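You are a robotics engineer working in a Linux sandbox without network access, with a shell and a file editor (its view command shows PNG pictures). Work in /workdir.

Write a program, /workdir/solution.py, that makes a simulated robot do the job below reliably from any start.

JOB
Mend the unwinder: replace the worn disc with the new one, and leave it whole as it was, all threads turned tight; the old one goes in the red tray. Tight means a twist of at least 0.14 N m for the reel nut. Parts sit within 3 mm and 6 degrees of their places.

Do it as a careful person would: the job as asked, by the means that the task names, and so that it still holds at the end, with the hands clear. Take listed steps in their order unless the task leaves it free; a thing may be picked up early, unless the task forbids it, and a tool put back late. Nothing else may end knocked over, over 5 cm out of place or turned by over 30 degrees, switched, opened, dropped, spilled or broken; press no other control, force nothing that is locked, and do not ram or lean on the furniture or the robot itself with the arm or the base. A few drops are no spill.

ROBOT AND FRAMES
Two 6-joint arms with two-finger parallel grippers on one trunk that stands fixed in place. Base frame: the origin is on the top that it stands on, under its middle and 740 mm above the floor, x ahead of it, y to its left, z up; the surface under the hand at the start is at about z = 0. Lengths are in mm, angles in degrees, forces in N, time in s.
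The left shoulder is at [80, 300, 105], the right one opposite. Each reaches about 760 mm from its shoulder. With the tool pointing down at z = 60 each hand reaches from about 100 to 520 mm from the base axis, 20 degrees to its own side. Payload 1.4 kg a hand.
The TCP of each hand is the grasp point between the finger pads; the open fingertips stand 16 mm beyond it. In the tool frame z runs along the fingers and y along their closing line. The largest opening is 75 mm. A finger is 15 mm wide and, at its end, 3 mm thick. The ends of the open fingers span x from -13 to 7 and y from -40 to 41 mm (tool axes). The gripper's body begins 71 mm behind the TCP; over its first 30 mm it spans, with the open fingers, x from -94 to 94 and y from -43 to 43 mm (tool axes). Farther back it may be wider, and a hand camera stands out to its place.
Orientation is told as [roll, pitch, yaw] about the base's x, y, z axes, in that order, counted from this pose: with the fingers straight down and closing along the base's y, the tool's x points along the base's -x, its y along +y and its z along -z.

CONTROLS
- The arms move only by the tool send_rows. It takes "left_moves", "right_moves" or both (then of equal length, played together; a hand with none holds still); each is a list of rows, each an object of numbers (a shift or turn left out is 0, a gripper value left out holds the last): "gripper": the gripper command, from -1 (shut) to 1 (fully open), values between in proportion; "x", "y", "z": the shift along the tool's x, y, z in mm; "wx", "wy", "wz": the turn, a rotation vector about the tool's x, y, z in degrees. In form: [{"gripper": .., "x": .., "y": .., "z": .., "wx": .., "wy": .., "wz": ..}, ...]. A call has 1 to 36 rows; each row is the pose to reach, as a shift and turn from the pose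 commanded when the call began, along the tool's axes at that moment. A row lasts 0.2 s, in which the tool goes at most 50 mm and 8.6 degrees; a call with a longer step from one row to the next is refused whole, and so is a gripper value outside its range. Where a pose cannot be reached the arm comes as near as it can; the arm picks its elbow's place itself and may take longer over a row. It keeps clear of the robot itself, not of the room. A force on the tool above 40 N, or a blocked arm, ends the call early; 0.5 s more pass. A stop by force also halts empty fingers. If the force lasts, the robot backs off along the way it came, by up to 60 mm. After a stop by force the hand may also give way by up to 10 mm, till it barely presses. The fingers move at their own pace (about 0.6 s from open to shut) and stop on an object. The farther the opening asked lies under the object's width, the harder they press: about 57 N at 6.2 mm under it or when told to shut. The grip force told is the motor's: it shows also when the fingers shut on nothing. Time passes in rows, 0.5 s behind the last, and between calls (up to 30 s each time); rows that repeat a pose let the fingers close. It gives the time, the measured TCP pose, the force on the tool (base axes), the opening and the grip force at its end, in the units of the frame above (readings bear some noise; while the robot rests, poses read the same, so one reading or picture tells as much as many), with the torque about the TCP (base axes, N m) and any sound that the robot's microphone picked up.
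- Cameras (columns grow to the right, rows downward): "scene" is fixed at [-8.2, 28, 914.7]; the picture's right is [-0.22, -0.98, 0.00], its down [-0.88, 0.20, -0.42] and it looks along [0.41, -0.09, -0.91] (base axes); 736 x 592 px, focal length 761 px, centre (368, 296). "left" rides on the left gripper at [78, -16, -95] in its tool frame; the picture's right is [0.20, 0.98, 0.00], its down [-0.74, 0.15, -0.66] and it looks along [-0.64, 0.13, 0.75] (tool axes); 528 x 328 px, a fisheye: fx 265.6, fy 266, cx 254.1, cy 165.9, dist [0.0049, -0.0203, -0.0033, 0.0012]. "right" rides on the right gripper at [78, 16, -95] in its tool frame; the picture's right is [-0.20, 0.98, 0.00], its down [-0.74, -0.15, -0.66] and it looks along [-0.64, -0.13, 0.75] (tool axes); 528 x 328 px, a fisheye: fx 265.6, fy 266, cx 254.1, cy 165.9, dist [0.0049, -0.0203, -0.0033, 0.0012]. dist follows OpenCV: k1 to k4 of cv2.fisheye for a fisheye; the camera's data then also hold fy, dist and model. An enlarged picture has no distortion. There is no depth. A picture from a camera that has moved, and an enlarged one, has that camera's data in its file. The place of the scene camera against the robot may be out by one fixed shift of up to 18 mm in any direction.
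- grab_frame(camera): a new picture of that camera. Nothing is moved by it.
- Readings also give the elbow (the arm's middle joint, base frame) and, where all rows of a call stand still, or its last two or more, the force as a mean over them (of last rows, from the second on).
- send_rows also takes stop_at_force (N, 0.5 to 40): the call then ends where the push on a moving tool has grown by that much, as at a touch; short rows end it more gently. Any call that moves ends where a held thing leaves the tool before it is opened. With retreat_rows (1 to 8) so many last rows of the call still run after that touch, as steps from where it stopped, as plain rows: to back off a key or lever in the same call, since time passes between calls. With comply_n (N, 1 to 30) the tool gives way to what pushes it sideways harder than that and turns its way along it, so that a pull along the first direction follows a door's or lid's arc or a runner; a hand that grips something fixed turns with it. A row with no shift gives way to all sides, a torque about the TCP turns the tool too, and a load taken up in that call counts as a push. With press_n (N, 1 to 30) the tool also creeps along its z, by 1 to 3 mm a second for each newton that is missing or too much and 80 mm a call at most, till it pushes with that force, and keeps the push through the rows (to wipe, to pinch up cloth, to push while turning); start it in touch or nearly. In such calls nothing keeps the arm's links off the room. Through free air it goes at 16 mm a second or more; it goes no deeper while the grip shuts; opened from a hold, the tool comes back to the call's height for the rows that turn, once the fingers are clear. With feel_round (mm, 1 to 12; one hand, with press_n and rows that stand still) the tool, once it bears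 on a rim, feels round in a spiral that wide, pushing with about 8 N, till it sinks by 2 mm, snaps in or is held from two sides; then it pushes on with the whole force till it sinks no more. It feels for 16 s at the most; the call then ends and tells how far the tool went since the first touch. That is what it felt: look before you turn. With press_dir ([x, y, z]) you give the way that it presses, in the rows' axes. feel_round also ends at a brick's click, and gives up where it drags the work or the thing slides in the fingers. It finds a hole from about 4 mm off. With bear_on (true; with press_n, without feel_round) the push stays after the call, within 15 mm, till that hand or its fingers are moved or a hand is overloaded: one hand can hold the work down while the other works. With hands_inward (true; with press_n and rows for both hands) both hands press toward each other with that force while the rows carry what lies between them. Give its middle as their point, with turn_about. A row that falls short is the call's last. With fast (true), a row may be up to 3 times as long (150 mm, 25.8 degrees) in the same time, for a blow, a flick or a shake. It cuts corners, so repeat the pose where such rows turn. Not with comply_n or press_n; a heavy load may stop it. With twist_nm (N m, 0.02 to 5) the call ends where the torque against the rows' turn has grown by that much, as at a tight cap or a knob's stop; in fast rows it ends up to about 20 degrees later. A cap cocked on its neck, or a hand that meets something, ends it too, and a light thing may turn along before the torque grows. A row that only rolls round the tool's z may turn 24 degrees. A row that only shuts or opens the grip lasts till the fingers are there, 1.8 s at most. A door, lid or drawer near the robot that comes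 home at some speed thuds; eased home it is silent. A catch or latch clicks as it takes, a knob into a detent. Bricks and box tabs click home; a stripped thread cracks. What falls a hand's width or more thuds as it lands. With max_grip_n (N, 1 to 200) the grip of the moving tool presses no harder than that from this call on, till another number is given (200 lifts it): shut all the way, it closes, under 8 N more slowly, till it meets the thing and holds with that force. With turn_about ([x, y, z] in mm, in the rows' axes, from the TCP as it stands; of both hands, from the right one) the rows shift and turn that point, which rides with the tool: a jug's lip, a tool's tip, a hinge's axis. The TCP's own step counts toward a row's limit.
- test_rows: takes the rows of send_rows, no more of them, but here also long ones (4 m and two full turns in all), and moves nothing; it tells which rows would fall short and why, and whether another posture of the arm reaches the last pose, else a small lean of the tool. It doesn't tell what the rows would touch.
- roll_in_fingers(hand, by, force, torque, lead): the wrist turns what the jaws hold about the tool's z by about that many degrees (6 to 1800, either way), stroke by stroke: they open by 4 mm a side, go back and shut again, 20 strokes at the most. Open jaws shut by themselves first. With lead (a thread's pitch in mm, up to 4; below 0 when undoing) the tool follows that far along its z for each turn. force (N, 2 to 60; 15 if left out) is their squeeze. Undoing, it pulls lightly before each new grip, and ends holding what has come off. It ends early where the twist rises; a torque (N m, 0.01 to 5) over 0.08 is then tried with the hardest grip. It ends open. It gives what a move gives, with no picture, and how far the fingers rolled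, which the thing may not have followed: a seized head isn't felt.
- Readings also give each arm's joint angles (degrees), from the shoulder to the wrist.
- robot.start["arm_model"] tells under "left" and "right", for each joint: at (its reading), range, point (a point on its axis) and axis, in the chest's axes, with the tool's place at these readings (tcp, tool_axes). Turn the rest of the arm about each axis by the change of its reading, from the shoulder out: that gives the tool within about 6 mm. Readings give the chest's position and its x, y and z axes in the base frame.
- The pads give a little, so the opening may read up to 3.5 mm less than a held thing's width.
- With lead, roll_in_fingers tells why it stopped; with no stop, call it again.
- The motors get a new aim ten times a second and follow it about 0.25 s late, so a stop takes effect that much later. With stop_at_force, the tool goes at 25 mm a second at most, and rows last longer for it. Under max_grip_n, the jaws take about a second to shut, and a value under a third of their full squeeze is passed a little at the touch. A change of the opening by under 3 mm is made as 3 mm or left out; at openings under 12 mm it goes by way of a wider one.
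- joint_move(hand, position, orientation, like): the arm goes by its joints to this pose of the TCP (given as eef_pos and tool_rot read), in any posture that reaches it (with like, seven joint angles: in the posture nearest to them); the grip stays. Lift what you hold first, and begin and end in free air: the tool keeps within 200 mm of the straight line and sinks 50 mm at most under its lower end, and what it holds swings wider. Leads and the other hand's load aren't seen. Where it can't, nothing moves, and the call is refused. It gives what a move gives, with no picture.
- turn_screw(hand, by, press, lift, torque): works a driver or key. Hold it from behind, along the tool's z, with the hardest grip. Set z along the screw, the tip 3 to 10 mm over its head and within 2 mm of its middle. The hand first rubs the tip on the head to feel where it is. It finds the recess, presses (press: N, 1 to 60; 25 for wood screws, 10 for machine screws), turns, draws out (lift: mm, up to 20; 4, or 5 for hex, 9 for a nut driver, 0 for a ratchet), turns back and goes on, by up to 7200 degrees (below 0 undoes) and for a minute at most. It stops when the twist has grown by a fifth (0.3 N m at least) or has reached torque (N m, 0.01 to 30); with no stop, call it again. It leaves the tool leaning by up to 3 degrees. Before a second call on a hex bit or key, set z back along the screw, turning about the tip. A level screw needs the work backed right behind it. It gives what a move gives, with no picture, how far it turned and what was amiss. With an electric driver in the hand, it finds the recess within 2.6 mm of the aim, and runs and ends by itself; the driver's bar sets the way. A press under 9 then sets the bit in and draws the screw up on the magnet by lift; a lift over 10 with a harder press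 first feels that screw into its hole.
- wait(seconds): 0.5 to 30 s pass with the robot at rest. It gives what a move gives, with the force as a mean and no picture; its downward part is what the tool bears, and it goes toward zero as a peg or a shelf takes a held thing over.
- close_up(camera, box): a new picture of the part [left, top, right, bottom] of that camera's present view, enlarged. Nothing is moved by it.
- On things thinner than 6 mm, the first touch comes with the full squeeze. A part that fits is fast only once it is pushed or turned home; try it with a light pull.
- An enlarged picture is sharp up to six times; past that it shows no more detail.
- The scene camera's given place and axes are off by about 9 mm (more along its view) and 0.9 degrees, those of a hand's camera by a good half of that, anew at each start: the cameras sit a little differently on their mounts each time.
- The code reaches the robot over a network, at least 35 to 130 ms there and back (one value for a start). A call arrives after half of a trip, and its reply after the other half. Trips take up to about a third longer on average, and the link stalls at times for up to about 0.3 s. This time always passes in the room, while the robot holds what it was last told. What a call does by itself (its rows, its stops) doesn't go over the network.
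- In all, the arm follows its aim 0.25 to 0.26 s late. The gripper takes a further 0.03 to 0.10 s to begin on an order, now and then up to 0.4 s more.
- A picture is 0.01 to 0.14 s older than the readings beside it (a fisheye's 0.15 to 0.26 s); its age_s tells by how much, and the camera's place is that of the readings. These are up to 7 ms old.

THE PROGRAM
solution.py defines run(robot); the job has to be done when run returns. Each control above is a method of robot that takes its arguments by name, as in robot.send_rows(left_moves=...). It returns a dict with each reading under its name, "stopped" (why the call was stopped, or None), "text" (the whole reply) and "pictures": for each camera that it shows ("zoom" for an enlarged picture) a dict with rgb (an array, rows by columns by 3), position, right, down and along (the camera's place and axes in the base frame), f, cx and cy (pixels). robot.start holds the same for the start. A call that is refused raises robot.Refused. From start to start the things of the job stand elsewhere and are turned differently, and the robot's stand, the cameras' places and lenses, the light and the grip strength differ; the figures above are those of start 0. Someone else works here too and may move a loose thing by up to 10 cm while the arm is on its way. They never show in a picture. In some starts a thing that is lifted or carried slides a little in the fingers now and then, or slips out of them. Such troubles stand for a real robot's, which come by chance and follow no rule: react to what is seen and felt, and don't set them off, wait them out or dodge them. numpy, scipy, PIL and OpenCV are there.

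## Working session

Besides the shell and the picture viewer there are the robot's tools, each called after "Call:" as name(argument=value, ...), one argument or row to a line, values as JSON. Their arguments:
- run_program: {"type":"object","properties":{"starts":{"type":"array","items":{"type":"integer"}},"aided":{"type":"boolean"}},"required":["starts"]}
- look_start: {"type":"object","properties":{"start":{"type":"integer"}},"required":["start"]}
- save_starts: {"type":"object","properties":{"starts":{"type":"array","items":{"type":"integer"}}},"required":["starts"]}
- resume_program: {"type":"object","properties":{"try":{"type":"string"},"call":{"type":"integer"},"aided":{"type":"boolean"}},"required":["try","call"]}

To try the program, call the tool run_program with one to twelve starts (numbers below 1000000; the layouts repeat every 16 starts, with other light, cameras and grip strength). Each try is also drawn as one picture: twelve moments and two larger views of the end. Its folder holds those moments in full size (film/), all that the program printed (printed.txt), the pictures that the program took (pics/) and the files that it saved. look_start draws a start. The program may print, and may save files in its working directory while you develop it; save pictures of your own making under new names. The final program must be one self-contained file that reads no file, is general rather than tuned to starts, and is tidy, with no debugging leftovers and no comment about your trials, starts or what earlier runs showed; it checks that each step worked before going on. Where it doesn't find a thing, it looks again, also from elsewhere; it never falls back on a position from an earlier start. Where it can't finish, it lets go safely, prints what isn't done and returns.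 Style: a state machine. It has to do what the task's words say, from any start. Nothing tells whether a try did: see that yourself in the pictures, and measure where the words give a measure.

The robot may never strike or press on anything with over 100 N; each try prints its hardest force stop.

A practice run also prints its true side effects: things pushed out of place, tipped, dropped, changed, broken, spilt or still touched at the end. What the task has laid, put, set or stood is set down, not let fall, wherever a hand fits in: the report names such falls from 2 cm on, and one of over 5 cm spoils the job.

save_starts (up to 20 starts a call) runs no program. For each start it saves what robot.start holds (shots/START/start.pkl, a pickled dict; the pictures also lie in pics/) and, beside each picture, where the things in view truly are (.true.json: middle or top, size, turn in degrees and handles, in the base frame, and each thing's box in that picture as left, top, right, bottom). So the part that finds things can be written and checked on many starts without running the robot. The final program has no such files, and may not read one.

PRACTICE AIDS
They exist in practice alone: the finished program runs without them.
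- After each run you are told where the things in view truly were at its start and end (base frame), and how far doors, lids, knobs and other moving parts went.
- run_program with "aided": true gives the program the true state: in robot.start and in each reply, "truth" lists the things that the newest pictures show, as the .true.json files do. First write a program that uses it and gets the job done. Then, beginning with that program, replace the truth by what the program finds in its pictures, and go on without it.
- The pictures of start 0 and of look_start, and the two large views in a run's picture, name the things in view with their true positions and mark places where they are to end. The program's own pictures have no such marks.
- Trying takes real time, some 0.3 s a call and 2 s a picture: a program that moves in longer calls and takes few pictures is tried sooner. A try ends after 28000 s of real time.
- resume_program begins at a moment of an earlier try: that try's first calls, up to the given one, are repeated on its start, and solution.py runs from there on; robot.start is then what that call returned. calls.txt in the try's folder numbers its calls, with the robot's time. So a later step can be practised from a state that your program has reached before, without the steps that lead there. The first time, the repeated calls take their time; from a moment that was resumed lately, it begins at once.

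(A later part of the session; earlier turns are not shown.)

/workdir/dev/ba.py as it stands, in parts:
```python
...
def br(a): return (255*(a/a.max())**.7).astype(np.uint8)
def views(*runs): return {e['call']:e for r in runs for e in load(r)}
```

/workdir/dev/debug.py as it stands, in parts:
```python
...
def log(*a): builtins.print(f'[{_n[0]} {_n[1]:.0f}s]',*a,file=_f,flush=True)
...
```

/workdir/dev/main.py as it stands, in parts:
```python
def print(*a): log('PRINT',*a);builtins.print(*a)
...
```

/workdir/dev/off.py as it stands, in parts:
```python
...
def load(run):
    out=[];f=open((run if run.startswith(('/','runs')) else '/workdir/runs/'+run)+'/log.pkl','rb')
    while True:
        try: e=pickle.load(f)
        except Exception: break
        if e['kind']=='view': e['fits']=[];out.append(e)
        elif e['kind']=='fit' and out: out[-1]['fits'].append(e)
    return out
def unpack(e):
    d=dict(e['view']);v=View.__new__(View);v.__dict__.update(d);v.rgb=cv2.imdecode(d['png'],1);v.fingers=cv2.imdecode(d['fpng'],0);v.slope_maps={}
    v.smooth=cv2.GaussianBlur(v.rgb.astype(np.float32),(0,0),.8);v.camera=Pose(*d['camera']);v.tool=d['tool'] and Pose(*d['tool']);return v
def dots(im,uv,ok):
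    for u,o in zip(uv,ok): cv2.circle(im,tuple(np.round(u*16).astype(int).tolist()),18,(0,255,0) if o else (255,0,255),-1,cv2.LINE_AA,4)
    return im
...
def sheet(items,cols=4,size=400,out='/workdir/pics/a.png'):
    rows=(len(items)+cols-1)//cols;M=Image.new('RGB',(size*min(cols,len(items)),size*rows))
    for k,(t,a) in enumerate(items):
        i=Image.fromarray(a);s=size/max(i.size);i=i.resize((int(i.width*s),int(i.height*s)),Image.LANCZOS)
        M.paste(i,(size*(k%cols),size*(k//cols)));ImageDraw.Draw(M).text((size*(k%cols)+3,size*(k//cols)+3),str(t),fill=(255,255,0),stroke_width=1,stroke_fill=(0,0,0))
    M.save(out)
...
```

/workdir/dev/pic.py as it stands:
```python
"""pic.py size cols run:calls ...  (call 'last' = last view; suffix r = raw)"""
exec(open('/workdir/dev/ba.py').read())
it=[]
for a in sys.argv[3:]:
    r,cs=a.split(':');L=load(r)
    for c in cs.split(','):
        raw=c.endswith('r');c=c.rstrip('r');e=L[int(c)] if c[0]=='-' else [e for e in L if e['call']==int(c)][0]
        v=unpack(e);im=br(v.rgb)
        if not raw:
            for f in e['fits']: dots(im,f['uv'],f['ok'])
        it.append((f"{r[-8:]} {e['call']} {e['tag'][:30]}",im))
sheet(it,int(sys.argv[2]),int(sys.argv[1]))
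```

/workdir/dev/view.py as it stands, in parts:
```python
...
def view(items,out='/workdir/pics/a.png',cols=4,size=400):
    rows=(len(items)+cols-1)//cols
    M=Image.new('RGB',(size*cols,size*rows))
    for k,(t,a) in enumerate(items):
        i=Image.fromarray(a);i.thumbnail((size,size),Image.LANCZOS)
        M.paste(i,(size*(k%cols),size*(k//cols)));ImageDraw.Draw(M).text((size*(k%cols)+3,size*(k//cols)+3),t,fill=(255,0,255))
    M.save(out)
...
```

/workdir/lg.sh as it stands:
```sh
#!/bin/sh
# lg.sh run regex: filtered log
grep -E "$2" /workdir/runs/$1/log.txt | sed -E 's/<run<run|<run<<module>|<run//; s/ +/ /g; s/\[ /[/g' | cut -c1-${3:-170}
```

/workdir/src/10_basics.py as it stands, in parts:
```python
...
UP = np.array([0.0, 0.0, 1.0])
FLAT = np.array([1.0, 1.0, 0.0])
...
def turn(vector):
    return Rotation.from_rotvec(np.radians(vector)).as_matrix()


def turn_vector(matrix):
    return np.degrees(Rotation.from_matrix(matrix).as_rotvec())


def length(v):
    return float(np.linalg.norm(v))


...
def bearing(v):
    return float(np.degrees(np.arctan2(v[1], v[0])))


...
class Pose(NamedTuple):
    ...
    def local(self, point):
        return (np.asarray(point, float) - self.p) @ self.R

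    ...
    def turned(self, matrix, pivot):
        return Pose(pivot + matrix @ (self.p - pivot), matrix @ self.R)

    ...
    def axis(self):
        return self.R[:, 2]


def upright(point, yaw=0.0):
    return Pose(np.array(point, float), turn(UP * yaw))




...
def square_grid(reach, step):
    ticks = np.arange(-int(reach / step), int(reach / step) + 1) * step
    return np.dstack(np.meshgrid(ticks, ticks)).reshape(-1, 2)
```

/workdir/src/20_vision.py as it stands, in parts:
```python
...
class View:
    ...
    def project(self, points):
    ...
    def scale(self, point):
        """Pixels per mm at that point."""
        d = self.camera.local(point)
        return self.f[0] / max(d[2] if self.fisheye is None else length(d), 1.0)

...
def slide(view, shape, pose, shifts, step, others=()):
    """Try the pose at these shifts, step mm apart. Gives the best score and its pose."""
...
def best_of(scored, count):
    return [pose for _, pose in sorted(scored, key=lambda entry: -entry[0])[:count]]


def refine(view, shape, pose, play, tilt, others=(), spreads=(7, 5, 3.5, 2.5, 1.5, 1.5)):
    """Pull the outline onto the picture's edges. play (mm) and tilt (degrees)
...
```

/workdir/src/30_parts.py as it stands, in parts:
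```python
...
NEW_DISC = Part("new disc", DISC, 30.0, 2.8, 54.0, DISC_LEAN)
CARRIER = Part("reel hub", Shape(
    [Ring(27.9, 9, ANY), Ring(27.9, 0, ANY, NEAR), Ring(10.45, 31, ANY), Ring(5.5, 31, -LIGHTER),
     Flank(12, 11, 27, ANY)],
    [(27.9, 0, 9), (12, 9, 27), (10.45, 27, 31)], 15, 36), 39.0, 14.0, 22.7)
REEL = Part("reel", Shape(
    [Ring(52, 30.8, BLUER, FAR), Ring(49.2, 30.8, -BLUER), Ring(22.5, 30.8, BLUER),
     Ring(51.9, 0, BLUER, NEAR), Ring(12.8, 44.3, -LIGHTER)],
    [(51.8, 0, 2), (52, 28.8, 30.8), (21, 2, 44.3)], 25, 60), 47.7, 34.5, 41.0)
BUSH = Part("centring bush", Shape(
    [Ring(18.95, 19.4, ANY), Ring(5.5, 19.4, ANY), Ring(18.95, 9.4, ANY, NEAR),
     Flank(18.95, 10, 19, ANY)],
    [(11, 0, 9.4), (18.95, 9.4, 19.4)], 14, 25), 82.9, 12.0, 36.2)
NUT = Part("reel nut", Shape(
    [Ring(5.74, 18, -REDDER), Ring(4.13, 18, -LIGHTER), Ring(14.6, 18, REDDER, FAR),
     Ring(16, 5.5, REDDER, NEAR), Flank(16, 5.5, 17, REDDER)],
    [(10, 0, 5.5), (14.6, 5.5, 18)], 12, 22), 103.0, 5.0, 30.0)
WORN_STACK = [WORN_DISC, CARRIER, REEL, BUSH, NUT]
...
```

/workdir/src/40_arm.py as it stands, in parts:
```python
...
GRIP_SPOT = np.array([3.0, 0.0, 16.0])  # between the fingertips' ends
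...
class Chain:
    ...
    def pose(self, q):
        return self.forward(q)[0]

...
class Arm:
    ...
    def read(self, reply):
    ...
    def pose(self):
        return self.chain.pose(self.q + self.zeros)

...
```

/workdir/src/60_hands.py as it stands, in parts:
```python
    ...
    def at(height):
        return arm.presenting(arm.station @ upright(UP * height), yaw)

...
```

```bash
cd /workdir && ./lg.sh 015_start3 '.' 200 | awk -F'[][ ]' '$2>=512' | head -60; cat runs/015_start3/printed.txt | tail -20 | cut -c1-300
```

```text
[512 858s] r ease<settle<grasp p [327.5 -459.2 28.8] miss [0.9 0.1 0.5] [-0.2 -0.3 0.2] dq [0.2 0.1 0.2 -0. 0. 0. ] F [0.2 0.8 -0.4] Mz 0.01 w 74.9 0.1
[513 860s] r grip<grasp<pick_up p [327.5 -459.2 28.9] miss [0.9 0.1 0.6] [-0.2 -0.3 0.2] dq [0.2 0.1 0.2 0. 0. 0. ] F [0.6 -1. 0.5] Mz 0.01 w 36.2 58.2
[515 861s] see sight<check_hold<grasp q=1.00 n=99 at [328.6 -460.1 0.5] off [-0.5 0.1 0.1] [-0.1 0.1 -0. ]
[515 861s] HOLD centring bush [-0.3 0.7 12.1] lean 20.2 roll 0.8 tool [0.8 0.1 -0.1]
[516 863s] r ease<pick_up<fit p [324.6 -458.9 39.7] miss [-2. 0.4 -4.6] [0.1 0. -0.1] dq [-0. 0.2 1.2 -0.9 -0. -0. ] F [-2.1 0.3 -1.9] Mz 0.02 w 36.2 57.8
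[517 865s] r travel<rise<pick_up p [328.6 -460.7 166.9] miss [2. -1.4 -3.2] [0. -0.1 -0.2] dq [0.1 0.5 0.6 -0.8 0. 0.2] F [-0.9 -0.6 -1.5] Mz -0.01 w 36.2 58.2
[518 868s] r travel<visit_unwinder<put_on p [290.7 -119. 168.3] miss [5.2 2.3 -2. ] [0.5 -0.4 -0.9] dq [-0.2 0.7 0.1 -1. 0. 0.6] F [2. 1.7 0.2] Mz -0.03 w 36.2 57.8
[521 870s] see sight<visit_unwinder<put_on q=0.84 n=359 at [287. -120.1 -0.1] off [0.1 0.1 0.1] [0.3 -0.3 0.2]
[522 870s] yaw 0
[523 870s] see sight<check_hold<put_on q=0.98 n=99 at [290.2 -119.5 139.8] off [0.1 0.1 -0.1] [0.1 -0.1 -0. ]
[523 870s] HOLD centring bush [-0.2 0.6 12.2] lean 20.1 roll 0.8 tool [0.7 0.1 -0. ]
[524 872s] r travel<put_on<fit p [282.8 -125.1 170.6] miss [-2.1 -3.3 0.5] [-1.2 0.8 -0.6] dq [0.2 0.6 -0.6 1.7 0.8 0.5] F [1.4 0.7 2.5] Mz 0.0 w 36.2 57.7
[525 875s] r ease<settle<put_on p [285.4 -122.1 161.5] miss [0.5 -0.3 -0.1] [-0.1 0. 0. ] dq [0.1 0.3 0.1 0.1 0.1 -0. ] F [0.4 0.1 -0.3] Mz 0.0 w 36.2 57.5
[527 876s] see sight<check_hold<put_on q=0.99 n=99 at [287.2 -120.7 133.5] off [0.2 -0.1 0.3] [0.1 -0. 0. ]
[527 876s] HOLD centring bush [-0.2 0.6 12.2] lean 20.1 roll 0.8 tool [0.7 0.1 0. ]
[528 876s] see sight<sight_unwinder<put_on q=0.80 n=357 at [287.1 -119.7 -0.2] off [0.1 0.4 -0.1] [0. -0. -0.1]
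[529 881s] r ease<settle<put_on p [285.1 -122.1 150.2] miss [-0.1 -0.7 0.1] [-0. -0.2 0. ] dq [0.1 0. 0.3 0. 0.1 -0.1] F [0.1 0.1 -0.8] Mz 0.0 w 36.2 57.8
[530 884s] r ease<put_on<fit p [285.3 -121.4 146.5] miss [0.1 0. 10.9] [0.8 -1.2 -0.1] dq [0.1 -1.1 -1. 1. 0.2 0. ] F [-0.1 -0.4 6.7] Mz -0.02 w 36.2 57.8
[531 891s] r ease<feel_round<put_on p [286.3 -121.6 146.6] miss [-0.1 0.5 7.1] [0.9 -0.8 -0.2] dq [0.1 -0.9 -0.3 0.3 -0. 0.2] F [0.1 -0.1 3. ] Mz -0.05 w 36.2 57.9
[532 893s] r ease<put_on<fit p [286. -121.2 146.5] miss [0.8 0.3 10.9] [1. -1.1 -0.1] dq [-0.1 -1. -1. 0.9 -0. -0. ] F [-2. -1.1 6.3] Mz -0.03 w 36.2 57.8
[533 900s] r ease<feel_round<put_on p [286.7 -121.7 146.6] miss [-1.1 1.3 7.1] [1.4 -0.8 0.1] dq [0. -1.2 0.1 0. -0.5 0. ] F [-1. -1.3 2.7] Mz 0.02 w 36.2 57.5
[534 902s] r ease<put_on<fit p [286. -121. 146.6] miss [0.8 0.4 11. ] [1.2 -1.1 -0.1] dq [-0.1 -1.1 -0.9 0.8 -0.1 -0.1] F [-1.7 -1.8 3.4] Mz -0.01 w 36.2 57.7
[535 910s] r ease<feel_round<put_on p [289.6 -123.3 146.5] miss [0.1 0.7 6.9] [1.1 -0.9 -0. ] dq [-0.1 -1. -0.1 0.1 -0.3 -0. ] F [-1.5 -1.8 1.4] Mz 0.04 w 36.2 57.1
[536 912s] r ease<put_on<fit p [288.3 -121.6 146.6] miss [3.1 -0.2 11.1] [1. -1.9 -0.1] dq [-0.1 -1.2 -0.7 0.2 0.5 -0.3] F [-2.1 -1.2 3.3] Mz 0.02 w 36.2 57.3
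[536 912s] Traceback (most recent call last):
 File "solution.py", line 1505, in g
 try: return f(s,*a)
 ~^^^^^^
 File "solution.py", line 1404, in fit
 put_on(bench, arm, self.nut_height if part is NUT else part.seat)
 ~~~~~~^^^^^^^^^^^^^^^^^^^^^^^^^^^^^^^^^^^^^^^^^^^^^^^^^^^^^^^^^^^
 File "solution.py", line 1225, in put_on
 raise Trouble(f"the {part.name} does not go down the spindle")
_path>.Trouble: the centring bush does not go down the spindle
[536 912s] PRINT Trouble: the centring bush does not go down the spindle
[536 912s] STATE recover real 1294
[536 912s] END real 1294
Trouble: the centring bush does not go down the spindle
```

```bash
cd /workdir && cat dev/ba.py | cut -c1-220; ls runs/015_start12 runs/015_start12/film | head -50
```

```text
exec(open('/workdir/dev/off.py').read().split("if __name__")[0])
def bundle(obs,D,free,iters=6,tilt=20):
    """obs: list of [view,pose,build]; refines D[free] with the poses marginalised"""
    for it in range(iters):
        A=np.eye(len(free))*.05;b=np.zeros(len(free));qs=[]
        for o in obs:
            V,_,bl=o[:3];m=bl(D);tl=o[3] if len(o)>3 else tilt;s=refine(V,m,o[1],20,tl,spreads=(3,2,1.5));P=o[1]=s.pose
            O=Outline(V,m,P);e,w0=O.search(3.5 if it<2 else 1.5);w=w0/(1+(e/(3. if it<2 else .8))**2)**2
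            g=O.pull();J=np.c_[g,np.radians(np.cross(O.points-P.p,g))];eye=P.local(V.camera.p);Xl=P.local(O.points);Jd=[]
            for k in free:
                ps=[x.samples(eye)[0] for x in bl({**D,k:D[k]+.001}).edges];X2=np.concatenate(ps);I2=np.repeat(np.arange(len(ps)),[len(p) for p in ps])
                j=(np.linalg.norm(Xl[:,None]-X2[None],axis=2)+1e3*(O.edge[:,None]!=I2[None])).argmin(1)
                Jd.append(np.clip(np.sum(((X2[j]-Xl)@P.R.T)*g,1)/.001,-50,50))
            Jd=np.array(Jd).T;Hi=np.linalg.inv(J.T@(J*w[:,None])+np.eye(6)*1e-3);B=Jd.T@(J*w[:,None])
            A+=Jd.T@(Jd*w[:,None])-B@Hi@B.T;b+=Jd.T@(w*e)-B@Hi@J.T@(w*e);qs.append(s.quality)
        x=np.linalg.solve(A,b)
        for k,v in zip(free,x): D[k]+=v
    sd=np.sqrt(np.diag(np.linalg.inv(A)))*.3
    print({k:f'{D[k]:.2f}~{s:.2f}' for k,s in zip(free,sd)},'q',np.round(qs,2))
def br(a): return (255*(a/a.max())**.7).astype(np.uint8)
def views(*runs): return {e['call']:e for r in runs for e in load(r)}
runs/015_start12:
bare.png
calls.txt
film
film.png
log.pkl
log.txt
pics
printed.txt
solution.py
state_0.pkl
state_118.pkl
state_204.pkl
state_233.pkl
state_261.pkl
state_289.pkl
state_317.pkl
state_351.pkl
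state_391.pkl
state_431.pkl
state_486.pkl
state_49.pkl
state_523.pkl
state_558.pkl
state_666.pkl
state_94.pkl

runs/015_start12/film:
00_0s.png
01_34s.png
02_77s.png
03_116s.png
04_168s.png
05_238s.png
06_330s.png
07_456s.png
08_624s.png
09_733s.png
10_857s.png
11_991s.png
```

```bash
cd /workdir && python3 dev/pic.py 520 3 015_start3:527,528,528r && ./lg.sh 015_start3 'TRUE' 200 | tail -4; tail -5 runs/015_start3/calls.txt | cut -c1-200
```

```text
[106 140s] TRUE red tray [290.0, -332.0, 15.0] [130.0, 130.0, 30.0] yaw -114.0 tilt 0 [0.0, 30.0]
[111 148s] TRUE new disc [303.0, 182.0, 21.0] [56.0, 53.0, 9.0] yaw 66.0 tilt 0 [16.0, 25.0]
[135 173s] TRUE reel nut [297.0, -123.0, 112.0] [32.0, 32.0, 18.0] yaw -79.0 tilt 0 [103.0, 121.0]
[211 332s] TRUE reel nut [297.0, -124.0, 119.0] [32.0, 32.0, 18.0] yaw -61.0 tilt 0 [110.0, 128.0]
532 893.2 s send_rows
533 900.4 s send_rows
534 902.5 s send_rows
535 909.7 s send_rows
536 911.8 s send_rows
```

View /workdir/pics/a.png

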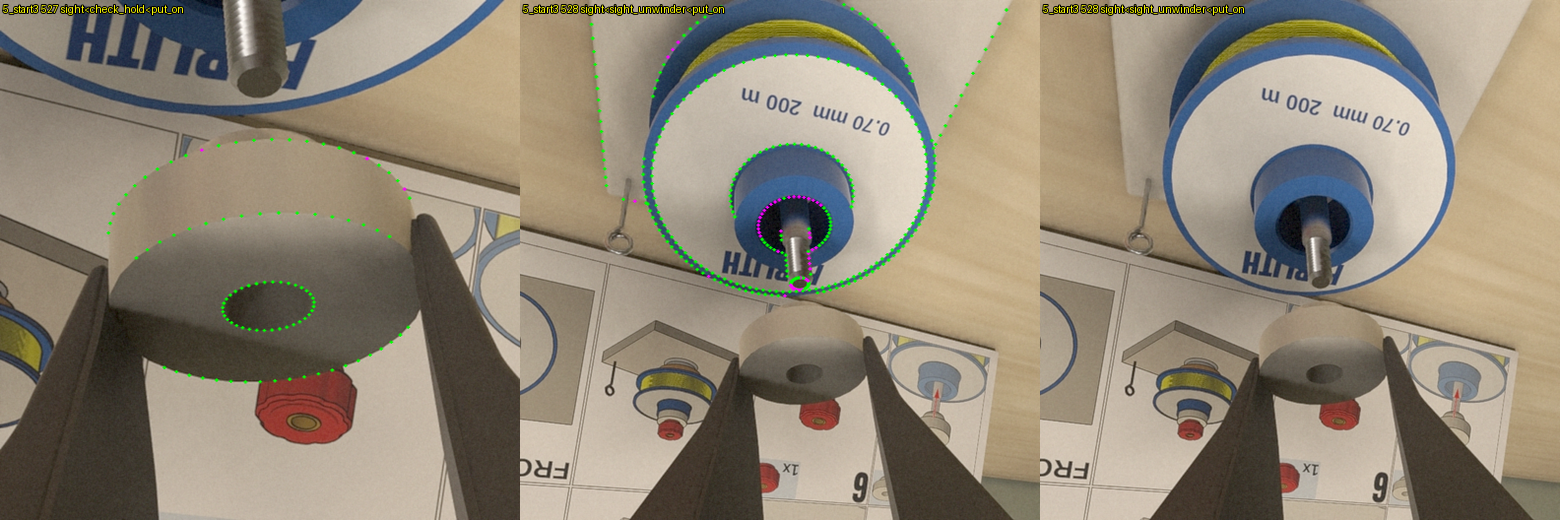

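```bash
cd /workdir && cat dev/off.py | cut -c1-200; cat > dev/t1.py <<'E'
exec(open('/workdir/dev/ba.py').read())
Vs=views('015_start3')
e=Vs[528];v=unpack(e);f=e['fits'][0]
print({k:(t['centre'],t.get('tilt')) for k,t in e['truth'].items()})
im=br(v.rgb);P=Pose(*f['pose']);c=v.project(P.at(UP*100)).astype(int);h=90
crop=cv2.resize(im[c[1]-h:c[1]+h,c[0]-h:c[0]+h],None,fx=4,fy=4,interpolation=cv2.INTER_CUBIC)
dots(crop,(f['uv']-(c-h)+.5)*4-.5,f['ok'])
print(v.size,v.scale(P.at(UP*118)))
import glob
g=cv2.imread(sorted(glob.glob('runs/015_start3/film/*'))[-1])[...,::-1]
sheet([('a',crop),('film',g)],2,760)
E
python3 dev/t1.py
```

```text
"""offline helpers: loads src, reads run logs"""
import glob,pickle,re,sys,time,os
for _p in sorted(glob.glob('/workdir/src/*.py')): exec(compile(open(_p).read(),_p,'exec'))
np.set_printoptions(precision=2,suppress=True,linewidth=170)
from PIL import Image,ImageDraw
def load(run):
    out=[];f=open((run if run.startswith(('/','runs')) else '/workdir/runs/'+run)+'/log.pkl','rb')
    while True:
        try: e=pickle.load(f)
        except Exception: break
        if e['kind']=='view': e['fits']=[];out.append(e)
        elif e['kind']=='fit' and out: out[-1]['fits'].append(e)
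    return out
def unpack(e):
    d=dict(e['view']);v=View.__new__(View);v.__dict__.update(d);v.rgb=cv2.imdecode(d['png'],1);v.fingers=cv2.imdecode(d['fpng'],0);v.slope_maps={}
    v.smooth=cv2.GaussianBlur(v.rgb.astype(np.float32),(0,0),.8);v.camera=Pose(*d['camera']);v.tool=d['tool'] and Pose(*d['tool']);return v
def dots(im,uv,ok):
    for u,o in zip(uv,ok): cv2.circle(im,tuple(np.round(u*16).astype(int).tolist()),18,(0,255,0) if o else (255,0,255),-1,cv2.LINE_AA,4)
    return im
def overlay(v,shape,pose,others=(),im=None):
    o=Outline(v,shape,pose,others);im=v.rgb.copy() if im is None else im
    if not len(o.points): return im
    e,w=o.search(1.5);return dots(im,o.pixels,(w>0)&(np.abs(e)<1.2))
def sheet(items,cols=4,size=400,out='/workdir/pics/a.png'):
    rows=(len(items)+cols-1)//cols;M=Image.new('RGB',(size*min(cols,len(items)),size*rows))
    for k,(t,a) in enumerate(items):
        i=Image.fromarray(a);s=size/max(i.size);i=i.resize((int(i.width*s),int(i.height*s)),Image.LANCZOS)
        M.paste(i,(size*(k%cols),size*(k//cols)));ImageDraw.Draw(M).text((size*(k%cols)+3,size*(k//cols)+3),str(t),fill=(255,255,0),stroke_width=1,stroke_fill=(0,0,0))
    M.save(out)
if __name__=='__main__':
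    L=load(sys.argv[1])
    if len(sys.argv)==2: print(' | '.join(f"{e['call']} {e['side'][0]} {e['tag'][:22]}" for e in L))
    else:
        items=[]
        for e in L:
            if re.fullmatch(sys.argv[2],str(e['call'])) or (not sys.argv[2][0].isdigit() and re.search(sys.argv[2],e['tag'])):
                v=unpack(e);im=v.rgb.copy()
                if len(sys.argv)<6:
                    for f in e['fits']: dots(im,f['uv'],f['ok'])
                    cv2.drawContours(im,cv2.findContours(v.fingers,cv2.RETR_LIST,cv2.CHAIN_APPROX_SIMPLE)[0],-1,(0,200,255),1)
                items.append((f"{e['call']} {e['tag'][:30]}",im))
        sheet(items,int(sys.argv[3]),int(sys.argv[4]))
{'unwinder base': ([297.0, -123.0, 59.0], 0), 'new disc': ([297.0, -124.0, 35.0], 0), 'reel hub': ([297.0, -123.0, 55.0], 0), 'string reel': ([298.0, -123.0, 70.0], 0), 'centring bush': ([299.0, -124.0, 143.0], 0), 'reel nut': ([226.0, 77.0, 9.0], 0), 'worn disc': ([290.0, -332.0, 9.0], 0), 'towel': ([305.0, 479.0, 22.0], None), 'unwinder leaflet': ([520.0, -76.0, 133.0], 0), 'red tray': ([290.0, -332.0, 15.0], 0), 'spares board': ([303.0, 182.0, 8.0], 0)}
[528 528] 3.090210533788965
```

View /workdir/pics/a.png

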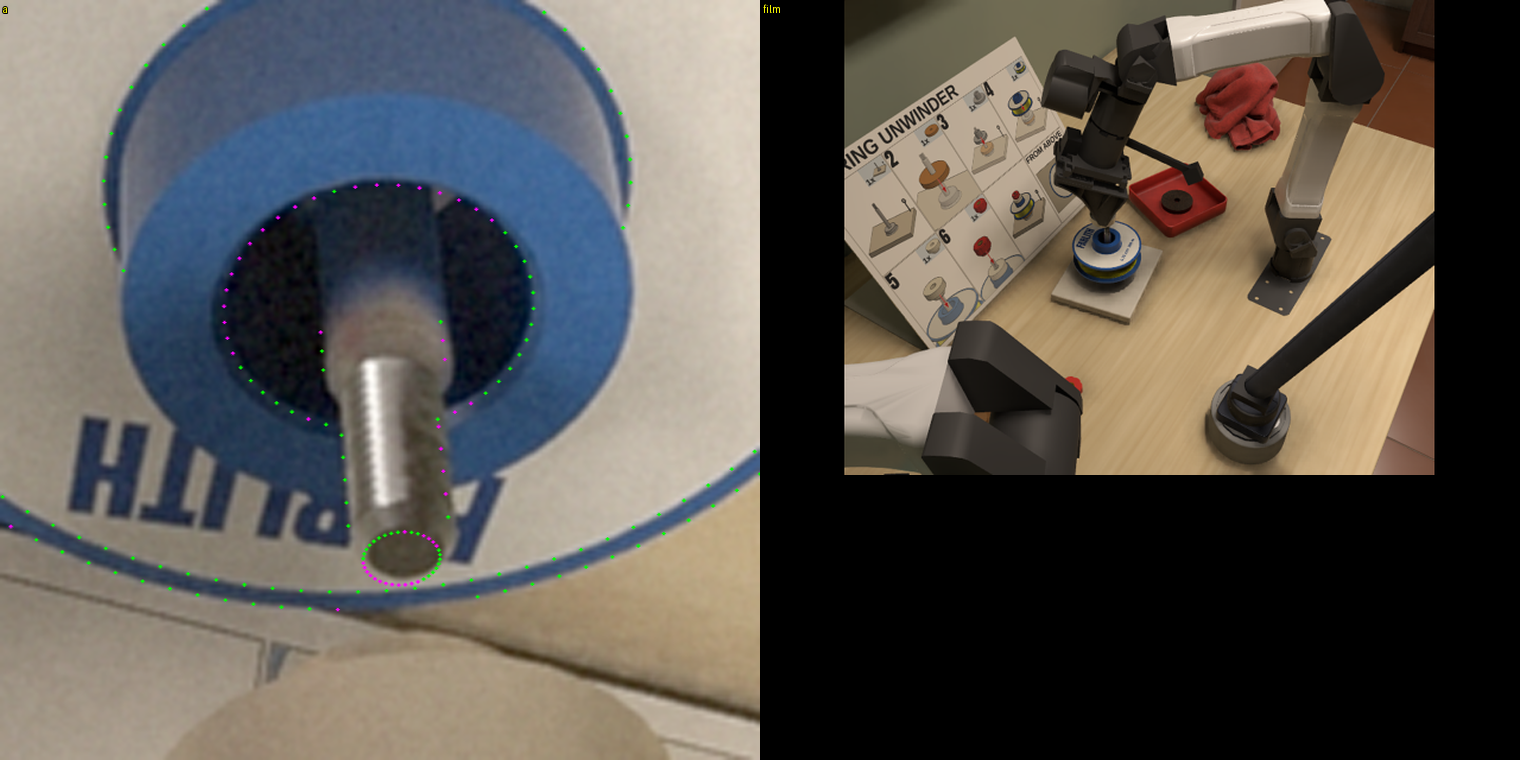

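```bash
cd /workdir && cat > dev/t2.py <<'E'
exec(open('/workdir/dev/ba.py').read())
names={'new disc':NEW_DISC,'reel hub':CARRIER,'string reel':REEL,'centring bush':BUSH,'reel nut':NUT}
for run in sorted(glob.glob('runs/'+sys.argv[1]+'*')):
    L=load(run)
    for i,e in enumerate(L):
        if e['tag'].startswith('sight<sight_unwinder<put_on') and e['truth']:
            T=e['truth'];S=Pose(*e['fits'][0]['pose']);P=Pose(*L[i-1]['fits'][0]['pose'])
            n=[k for k in names if k in T and T[k]['centre'][2]>125]
            if not n: continue
            part=names[n[0]];c=P.at(UP*part.height/2)
            est=S.local(c)@upright([0,0,0],bearing(S.R[:,0])).R.T
            tru=np.array(T[n[0]]['centre'])-np.array(T['unwinder base']['centre'])*FLAT
            foot=np.array([60,300 if e['side']=='left' else -300,0]);R=turn(UP*bearing(c-foot))
            print(run[5:],e['call'],e['side'][0],f'{n[0]:14}','true-est (rad,tan,z)',(tru-est)@R,'tilt',np.degrees(S.axis@R)[:2],'z',round(S.p[2],1))
E
python3 dev/t2.py 015
```

```text
015_start12 378 l new disc       true-est (rad,tan,z) [ 0.98  0.57 -0.58] tilt [-0.42 -0.17] z 2.0
015_start12 417 r reel hub       true-est (rad,tan,z) [ 0.12 -0.06  0.61] tilt [0.04 0.43] z 1.7
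015_start12 474 r string reel    true-est (rad,tan,z) [ 0.37  0.16 -1.46] tilt [0.06 0.23] z -1.0
015_start12 512 r centring bush  true-est (rad,tan,z) [ 0.9  -0.41 -0.38] tilt [ 0.08 -0.07] z 0.3
015_start12 550 r reel nut       true-est (rad,tan,z) [-0.38  0.18 -1.  ] tilt [-0.14 -0.1 ] z -0.1
015_start3 393 l new disc       true-est (rad,tan,z) [-4.94  0.14  4.14] tilt [-0.46  0.26] z 0.0
015_start3 441 r reel hub       true-est (rad,tan,z) [ 0.05  0.39 -1.11] tilt [-0.25  0.03] z -0.0
015_start3 483 r string reel    true-est (rad,tan,z) [ 0.6  -0.55 -0.73] tilt [0.23 0.09] z -0.2
015_start3 528 r centring bush  true-est (rad,tan,z) [ 1.02 -1.03 -0.45] tilt [-0.23  0.07] z -0.2
```

```bash
cd /workdir && ./lg.sh 015_start3 'HOLD|see|ease<put_on|feel' 150 | awk -F'[][ ]' '$2>=372 && $2<=406' ; python3 dev/pic.py 400 4 015_start3:392,393 015_start5:-1 015_start10:-1 015_start3:392r,393r 015_start5:-1r 015_start10:-1r
```

```text
[374 584s] see sight<pick_up<fit q=0.98 n=147 at [300.1 177.7 16.8] off [0.9 -2.6 1.2] [-0.2 -0. 0. ]
[379 595s] see sight<check_hold<grasp q=0.98 n=117 at [299.8 177.3 16.6] off [-0.2 0.1 -0.1] [-0.1 0.1 0. ]
[379 595s] HOLD new disc [0.7 -0.4 4.6] lean 40.8 roll 0.0 tool [1.8 0. 0.8]
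[385 604s] see sight<visit_unwinder<put_on q=0.94 n=222 at [292.6 -128.6 -0.1] off [0.5 0.8 -0.1] [-0.1 -0.2 0.2]
[387 604s] see sight<check_hold<put_on q=0.91 n=117 at [291. -126.7 144.9] off [0. -0. 0.] [-0. 0. 0.]
[387 604s] HOLD new disc [0.7 -0.4 4.6] lean 40.8 roll 0.0 tool [1.7 0. 0.8]
[392 614s] see sight<check_hold<put_on q=0.65 n=130 at [295.3 -134.1 126.4] off [1.8 -6.2 -4.6] [-1.1 0. 0. ]
[392 614s] HOLD new disc [-5.4 1.6 9.2] lean 39.7 roll 0.2 tool [-0.2 1. 8.5]
[393 614s] see sight<sight_unwinder<put_on q=0.97 n=147 at [293. -131.8 0. ] off [0.7 -2.8 0.1] [-0.4 0.2 -0.1]
[398 632s] l ease<put_on<fit p [290.2 -117.3 137.1] miss [0.2 0.1 6.3] [-0.7 -0.3 -0.1] dq [-0. -0.4 -0.3 0.4 -0.1 -0. ] F [1. 0.3 1.7] Mz 0.01 w 54.7
[399 639s] l ease<feel_round<put_on p [291.3 -118.8 137. ] miss [0. -0.6 6.2] [-0.7 -0.2 0.1] dq [0.1 -0.2 -0.4 0.3 0.1 0.3] F [0.6 0.2 1. ] Mz 0.04 w
[400 641s] l ease<put_on<fit p [290.8 -118.8 136.9] miss [0.8 -1.4 6.1] [-1.2 -0.5 -0.2] dq [-0. -0.4 0. -0.5 -0.2 -0. ] F [0.3 0.7 -0.7] Mz 0.01 w 54
[401 648s] l ease<feel_round<put_on p [291.8 -120.3 129.9] miss [-0.8 -1.3 -0.9] [-0.2 -0.2 0.2] dq [0.3 0.2 0.4 -0.5 0.5 0.4] F [0. -0.7 -1.6] Mz 0.0
[402 650s] l ease<put_on<fit p [291.1 -119.9 133.6] miss [1.1 -2.5 2.8] [-1. -0.4 -0.1] dq [0. 0. 0.1 -0.8 -0.1 0. ] F [-0.2 0.1 -0.7] Mz -0.02 w 54.7
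[403 652s] l ease<put_on<fit p [290.9 -121. 117.5] miss [0.9 -3.4 2.6] [-1.1 -0.5 -0.2] dq [0.1 0.1 0.2 -1. -0. 0. ] F [0.2 0.2 -1. ] Mz 0.01 w 54.7 5
[404 655s] l ease<put_on<fit p [290.9 -121.9 109.2] miss [0.9 -4.1 10.4] [-1.8 -0.7 -0.4] dq [0.1 -0.5 -0.5 -0.4 -0.4 -0. ] F [-0.3 -0.1 1.8] Mz -0.05
[405 662s] l ease<feel_round<put_on p [292.1 -121.8 104.8] miss [0.8 -3.3 2.2] [-0.7 -0.3 -0. ] dq [0.2 0.3 -0.3 -0.4 0.2 0.2] F [-1.3 -1.6 -0.7] Mz 0
[406 664s] l ease<put_on<fit p [291.4 -122. 100.6] miss [1.3 -4.3 1.8] [-1.1 -0.6 -0.2] dq [0.2 0.3 0.1 -1.1 0. -0. ] F [-0.8 0.2 -0.6] Mz 0.03 w 54.7
```

View /workdir/pics/a.png

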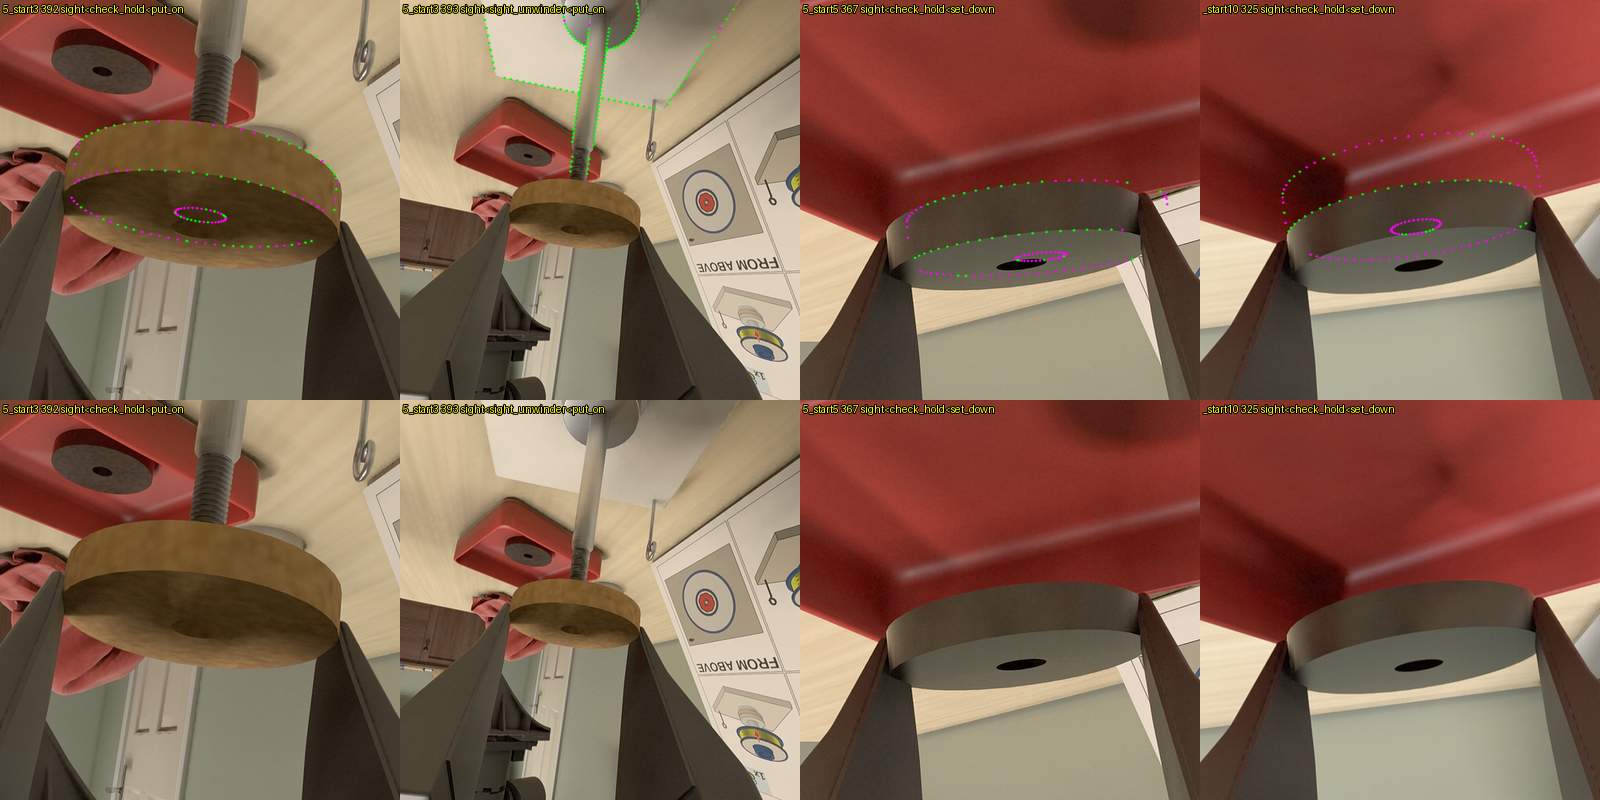

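```bash
cd /workdir && cat > dev/t3.py <<'E'
exec(open('/workdir/dev/ba.py').read())
def locate_held(view, shape, guess):
    pivot, closing = view.tool.at(GRIP_SPOT), view.tool.R[:, 1]
    shifts = square_grid(12, 1.0) @ view.tool.R[:, [0, 2]].T
    scored = [slide(view, shape, guess.turned(turn(closing * tilt), pivot), shifts, 0.7) for tilt in range(-30, 31, 3)]
    return max((refine(view, shape, start, 12, 8) for start in [guess] + best_of(scored, 3)), key=lambda s: s.quality)
for run in sorted(glob.glob('runs/01[45]*')):
    L=load(run);txt=open(run+'/log.txt').read()
    for e in L:
        if 'check_hold' in e['tag']:
            f=e['fits'][0];G=Pose(*f['guess']);P=Pose(*f['pose'])
            if f['q']>0.9 and length(P.p-G.p)<1 and length(turn_vector(P.R@G.R.T))<1.5: continue
            part=[p for p in WORN_STACK if p.shape.middle==f['middle']][0];v=unpack(e);t=time.time();s=locate_held(v,part.shape,G);m=UP*part.hold
            print(run[5:],e['call'],part.name,e['tag'][17:25],f"q {f['q']:.2f}->{s.quality:.2f}",'shift',(s.pose.at(m)-G.at(m))@v.tool.R,'turn',turn_vector(s.pose.R@G.R.T)@v.tool.R,f'{time.time()-t:.1f}s')
E
python3 dev/t3.py
```

```text
014_start10 176 reel nut grasp q 0.89->0.89 shift [0.8  0.57 0.1 ] turn [-0.53  0.55  0.19] 0.1s
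014_start10 181 reel nut set_down q 0.89->0.89 shift [-2.35  0.17 -0.21] turn [ 0.05 -0.7  -0.02] 0.1s
014_start10 203 centring bush set_down q 0.98->0.98 shift [-2.74  0.91 -0.27] turn [ 0.02 -0.7  -0.01] 0.1s
014_start3 166 reel nut grasp q 0.90->0.90 shift [-0.05 -0.59 -0.04] turn [-0.44  0.25  0.16] 0.1s
014_start3 171 reel nut set_down q 0.90->0.90 shift [-2.03 -0.07  0.29] turn [-0.03 -0.57  0.01] 0.1s
014_start3 193 centring bush set_down q 1.00->1.00 shift [-2.04 -0.77  0.32] turn [-0.01 -0.5   0.  ] 0.1s
014_start3 210 reel grasp q 0.81->0.81 shift [ 0.34 -0.69 -0.39] turn [ 0.04  0.09 -0.01] 0.2s
014_start3 215 reel set_down q 0.80->0.80 shift [-3.1  -0.52  0.47] turn [-0.04 -0.73  0.01] 0.2s
014_start3 232 reel hub grasp q 0.84->0.84 shift [-0.16 -0.32  0.38] turn [ 0.17  0.02 -0.06] 0.1s
014_start3 237 reel hub set_down q 0.96->0.96 shift [-2.07  0.18  0.52] turn [-0.1  -0.66  0.03] 0.1s
014_start3 262 worn disc set_down q 1.00->1.00 shift [-3.48  0.04  1.74] turn [-0.83  0.01  0.71] 0.1s
014_start5 205 reel nut grasp q 0.79->0.79 shift [0.4  0.05 0.15] turn [ 0.37  0.92 -0.14] 0.1s
014_start5 210 reel nut set_down q 0.87->0.87 shift [-3.59 -0.61  0.96] turn [ 0.3  -1.65 -0.11] 0.1s
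014_start5 232 centring bush set_down q 1.00->1.00 shift [-2.73  0.5   0.7 ] turn [ 0.   -0.31  0.  ] 0.1s
015_start10 198 reel nut grasp q 0.88->0.88 shift [0.47 0.56 0.16] turn [-0.29  0.31  0.11] 0.1s
015_start10 205 reel nut set_down q 0.88->0.88 shift [-4.72 -0.22  1.15] turn [-0.18 -2.09  0.07] 0.2s
015_start10 226 centring bush grasp q 0.88->0.88 shift [ 0.35  0.54 -0.31] turn [-0.01  0.17  0.  ] 0.1s
015_start10 233 centring bush set_down q 1.00->1.00 shift [-3.91  0.77 -0.09] turn [-0.   -1.03  0.  ] 0.1s
015_start10 255 reel grasp q 0.79->0.79 shift [ 0.04  0.7  -0.35] turn [-0.01 -0.05  0.01] 0.2s
015_start10 262 reel set_down q 0.81->0.81 shift [-4.29  1.21  0.36] turn [-0.   -1.    0.01] 0.2s
015_start10 285 reel hub grasp q 0.82->0.82 shift [ 0.35  0.97 -0.27] turn [-0.26  0.15  0.09] 0.1s
015_start10 292 reel hub set_down q 0.99->0.99 shift [-4.86  1.09  0.29] turn [ 0.01 -1.07 -0.01] 0.1s
015_start10 314 worn disc grasp q 0.88->0.87 shift [ 0.4   0.55 -0.4 ] turn [-0.  0.  0.] 0.1s
015_start10 325 worn disc set_down q 0.38->1.00 shift [-11.63   0.25   2.86] turn [ 0.88 -0.68 -0.78] 0.1s
015_start12 224 reel nut set_down q 0.89->0.89 shift [-5.33 -0.35  0.93] turn [ 0.1  -1.36 -0.04] 0.1s
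015_start12 252 centring bush set_down q 0.97->0.97 shift [-4.64  0.61  0.5 ] turn [-0.09 -0.94  0.04] 0.1s
015_start12 273 reel grasp q 0.78->0.78 shift [ 0.11  0.52 -0.26] turn [ 0.02 -0.   -0.01] 0.2s
015_start12 280 reel set_down q 0.77->0.77 shift [-5.01  0.65  0.88] turn [-0.12 -1.05  0.05] 0.2s
015_start12 301 reel hub grasp q 0.86->0.86 shift [0.15 0.72 0.36] turn [-0.07  0.12  0.02] 0.1s
015_start12 308 reel hub set_down q 0.94->0.94 shift [-5.1   0.33  1.11] turn [ 0.04 -1.05 -0.01] 0.1s
015_start12 342 worn disc set_down q 0.57->1.00 shift [-10.45   0.24   0.89] turn [ 0.01 -2.3  -0.01] 0.1s
015_start12 365 worn disc grasp q 1.00->1.00 shift [-2.19 -0.39  2.63] turn [ 0.05  0.1  -0.04] 0.1s
015_start12 405 reel hub grasp q 0.89->0.89 shift [0.14 0.   0.06] turn [ 0.05  0.13 -0.02] 0.1s
015_start12 412 reel hub put_on q 0.89->0.89 shift [-0.04 -0.04  0.14] turn [-0.05  0.09  0.02] 0.1s
015_start12 462 reel grasp q 0.82->0.82 shift [0.27 1.03 0.16] turn [-0.02  0.06  0.01] 0.2s
015_start12 469 reel put_on q 0.80->0.80 shift [ 0.02  0.01 -0.05] turn [-0.04  0.    0.02] 0.1s
015_start12 473 reel put_on q 0.80->0.80 shift [ 0.03  0.44 -0.34] turn [-0.08  0.04  0.05] 0.2s
015_start12 537 reel nut grasp q 0.88->0.88 shift [-0.18 -0.79 -0.25] turn [-0.32  0.1   0.12] 0.1s
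015_start12 545 reel nut put_on q 0.83->0.83 shift [-0.08 -0.    0.05] turn [ 0.05 -0.02 -0.02] 0.1s
015_start12 549 reel nut put_on q 0.87->0.87 shift [-0.12  0.63 -0.35] turn [-0.09  0.03  0.03] 0.1s
015_start14 208 reel nut grasp q 0.77->0.77 shift [-0.64  0.07 -0.06] turn [-0.05 -0.24  0.02] 0.1s
015_start14 215 reel nut set_down q 0.94->0.94 shift [-4.77  1.11  1.19] turn [-0.13 -0.79  0.05] 0.1s
015_start14 245 centring bush set_down q 1.00->1.00 shift [-4.55  0.16  0.67] turn [ 0.02 -0.82 -0.01] 0.1s
015_start14 266 reel grasp q 0.83->0.83 shift [ 0.03 -0.5  -0.2 ] turn [-0.05 -0.06  0.02] 0.1s
015_start3 226 reel nut grasp q 0.87->0.87 shift [ 0.29 -0.7   0.09] turn [-0.48  0.24  0.18] 0.1s
015_start3 233 reel nut set_down q 0.88->0.89 shift [-4.69 -1.16  1.61] turn [-0.06 -1.24  0.03] 0.1s
015_start3 263 centring bush set_down q 0.92->0.92 shift [-4.34 -0.28  0.7 ] turn [ 0.03 -1.06 -0.01] 0.1s
015_start3 285 reel grasp q 0.81->0.81 shift [ 0.39 -0.47 -0.42] turn [-0.04  0.04  0.01] 0.1s
015_start3 292 reel set_down q 0.79->0.79 shift [-4.32 -1.02  1.25] turn [-0.04 -1.13  0.01] 0.1s
015_start3 314 reel hub grasp q 0.86->0.86 shift [ 0.29 -0.64 -0.3 ] turn [-0.01 -0.01  0.  ] 0.1s
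015_start3 321 reel hub set_down q 0.99->0.99 shift [-3.88 -0.1   1.09] turn [-0.06 -1.08  0.02] 0.1s
015_start3 356 worn disc set_down q 1.00->1.00 shift [-6.8  -0.86  1.97] turn [ 0.01 -1.45  0.  ] 0.1s
015_start3 392 worn disc put_on q 0.65->0.95 shift [-0.38 -0.06  0.19] turn [-0.29 -6.4   0.22] 0.1s
015_start3 471 reel grasp q 0.81->0.81 shift [ 0.26 -0.55 -0.1 ] turn [ 0.07  0.08 -0.02] 0.1s
015_start3 478 reel put_on q 0.81->0.81 shift [0.02 0.16 0.02] turn [ 0.    0.01 -0.  ] 0.1s
015_start3 482 reel put_on q 0.83->0.83 shift [ 0.03 -0.65 -0.  ] turn [-0.03 -0.1   0.01] 0.1s
015_start5 242 reel nut grasp q 0.84->0.84 shift [0.3  0.15 0.12] turn [ 0.13  0.45 -0.05] 0.1s
015_start5 249 reel nut set_down q 0.86->0.86 shift [-3.46 -0.64  1.39] turn [-0.04 -2.21  0.02] 0.1s
015_start5 278 centring bush set_down q 0.99->0.99 shift [-5.23  0.59  1.26] turn [-0.05 -0.85  0.02] 0.1s
015_start5 299 reel grasp q 0.80->0.80 shift [0.38 0.37 0.44] turn [ 0.21 -0.08 -0.08] 0.2s
015_start5 306 reel set_down q 0.83->0.83 shift [-4.68  0.41  2.51] turn [-0.2  -0.76  0.08] 0.2s
015_start5 328 reel hub grasp q 0.84->0.84 shift [ 0.14  0.49 -0.17] turn [ 0.01  0.14 -0.01] 0.1s
015_start5 335 reel hub set_down q 0.99->0.99 shift [-5.02  0.06  1.42] turn [-0.1  -0.93  0.04] 0.1s
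015_start5 356 worn disc grasp q 0.88->0.88 shift [-0.4   0.28  0.07] turn [-0.23 -0.12  0.19] 0.1s
015_start5 367 worn disc set_down q 0.41->1.00 shift [-11.21  -0.3    1.29] turn [ 0.03 -2.65 -0.03] 0.1s
015_start7 266 reel nut grasp q 0.88->0.88 shift [ 0.04  0.07 -0.4 ] turn [-0.6   0.21  0.22] 0.1s
```

```bash
cd /workdir && for r in 014_start5 015_start7 015_start14; do echo == $r; grep -vE "File|\^\^|try:|Traceback|^    " runs/$r/log.txt | sed -E 's/ +/ /g; s/\[ /[/g; s/dq \[[^]]*\]//' | tail -12 | head -9 | cut -c1-260; done; python3 - <<'E'
import json,glob
for s in range(16):
    T=json.load(open(glob.glob(f'/workdir/shots/{s}/pics/*scene*.true.json')[0]))
    T=T if isinstance(T,list) else T.get('things',T)
    print(s,' | '.join(f"{t['name'][-7:]} {t['centre'][:2]} {t.get('yaw')}"+(str(t['size']) if s==0 else '') for t in T if any(k in t['name'] for k in('leaflet','base','board','tray'))).replace('.0',''))
E
```

```text
== 014_start5
[228 370s] r ease<take_off<park p [346.2 -156. 158.9] miss [0. -1.5 -1.7] [0.2 -0.1 0.1]  F [0.3 1. -0.9] Mz -0.02 w 36.1 55.9
[229 370s] yaw 0
[230 373s] r travel<set_down<park p [223.1 64.2 175.4] miss [-0.9 1.7 5.4] [1.1 -0.3 0. ]  F [-2.6 -2.7 -3.1] Mz -0.01 w 36.1 55.9
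[231 374s] r travel<set_down<park p [218.8 60. 77.3] miss [-5.2 -2.9 4.9] [-0.8 0.9 0. ]  F [0.9 1.6 0.3] Mz -0.06 w 36.1 56.1
[232 374s] see sight<check_hold<set_down q=1.00 n=97 at [220.1 64.5 50.1] off [0.7 2.8 0.2] [0.3 -0.1 -0. ]
[232 374s] HOLD centring bush [0.1 -0.4 11.3] lean 20.1 roll -0.3 tool [0.2 -0. -0.8]
[233 377s] TEXT send_rows ['stopped in row 10 (right hand): the held thing left the tool; the commanded pose is now the measured one'] stopped in row 10 (right hand): the held thing left the tool; the commanded pose is now the measured one
<run_path>.Trouble: the right arm was stopped: stopped in row 10 (right hand): the held thing left the tool; the commanded pose is now the measured one

== 015_start7
[263 386s] r ease<settle<grasp p [388.1 -74.5 132.4] miss [-0.3 1. 0.8] [-0.1 -0. 0. ]  F [0.4 0. -0.5] Mz 0.01 w 74.9 0.1
[264 388s] r grip<grasp<take_off p [388.9 -75.5 132.3] miss [0.5 0. 0.7] [-0.2 -0.1 -0.1]  F [-0.7 0.1 0.8] Mz 0.0 w 30.8 51.7
[266 388s] see sight<check_hold<grasp q=0.88 n=112 at [390.7 -74.3 110.8] off [-0.1 -0.1 0.4] [0.4 0.5 -0. ]
[266 388s] HOLD reel nut [-0.3 -0.1 5.8] lean 20.3 roll -0.5 tool [0.5 -0.2 0.7]
[267 391s] r ease<take_off<park p [390.2 -76.1 156.8] miss [1.2 0.8 1.5] [0.4 -0.4 -0.1]  F [0.8 0.2 0.4] Mz 0.02 w 30.8 52.0
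[268 391s] yaw 0
[269 394s] TEXT send_rows ['heard: thud', 'stopped in row 10 (right hand): the held thing left the tool; the commanded pose is now the measured one'] stopped in row 10 (right hand): the held thing left the tool; the commanded pose is now the measured one
<run_path>.Trouble: the right arm was stopped: stopped in row 10 (right hand): the held thing left the tool; the commanded pose is now the measured one

== 015_start14
[260 395s] l ease<take_off<park p [159.7 6.4 122.9] miss [0. -0.3 2.3] [-0. -0.1 -0. ]  F [0.2 0.7 -0.4] Mz 0.02 w 74.8 0.0
[262 396s] see sight<sight_on_spindle<take_off q=0.87 n=274 at [160.1 4.4 47.6] off [-0.4 0.3 -0.5] [-0.1 0.2 -0. ]
[263 399s] l ease<settle<grasp p [159.2 7.2 97.2] miss [-0.1 0.2 -0.9] [0.2 0. 0. ]  F [0.8 -0.1 -0.1] Mz 0.02 w 74.8 0.1
[264 401s] l grip<grasp<take_off p [159.1 7.1 97.2] miss [-0.2 0.1 -1. ] [0.2 0. -0.1]  F [-0.5 -1. -0.6] Mz 0.01 w 40.9 50.8
[266 402s] see sight<check_hold<grasp q=0.83 n=252 at [159.6 4.2 47.8] off [-0.5 -0.1 0.2] [-0. -0.1 0. ]
[266 402s] HOLD reel [-0.3 -0. 33.4] lean 19.7 roll -0.0 tool [-0.1 0. -1.2]
[267 405s] TEXT send_rows ['stopped in row 9 (left hand): the held thing left the tool; the commanded pose is now the measured one'] stopped in row 9 (left hand): the held thing left the tool; the commanded pose is now the measured one
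<run_path>.Trouble: the left arm was stopped: stopped in row 9 (left hand): the held thing left the tool; the commanded pose is now the measured one
Traceback (most recent call last):
  File "<stdin>", line 5, in <module>
  File "<stdin>", line 5, in <genexpr>
KeyError: 'centre'
```

```bash
cd /workdir && python3 - <<'E'
exec(open('/workdir/dev/ba.py').read())
it=[(r,cv2.imread(sorted(glob.glob(f'runs/{r}/film/*'))[-1])[...,::-1].copy()) for r in ('014_start5','015_start7')]
sheet(it,2,700)
E
```

```text
(no output)
```

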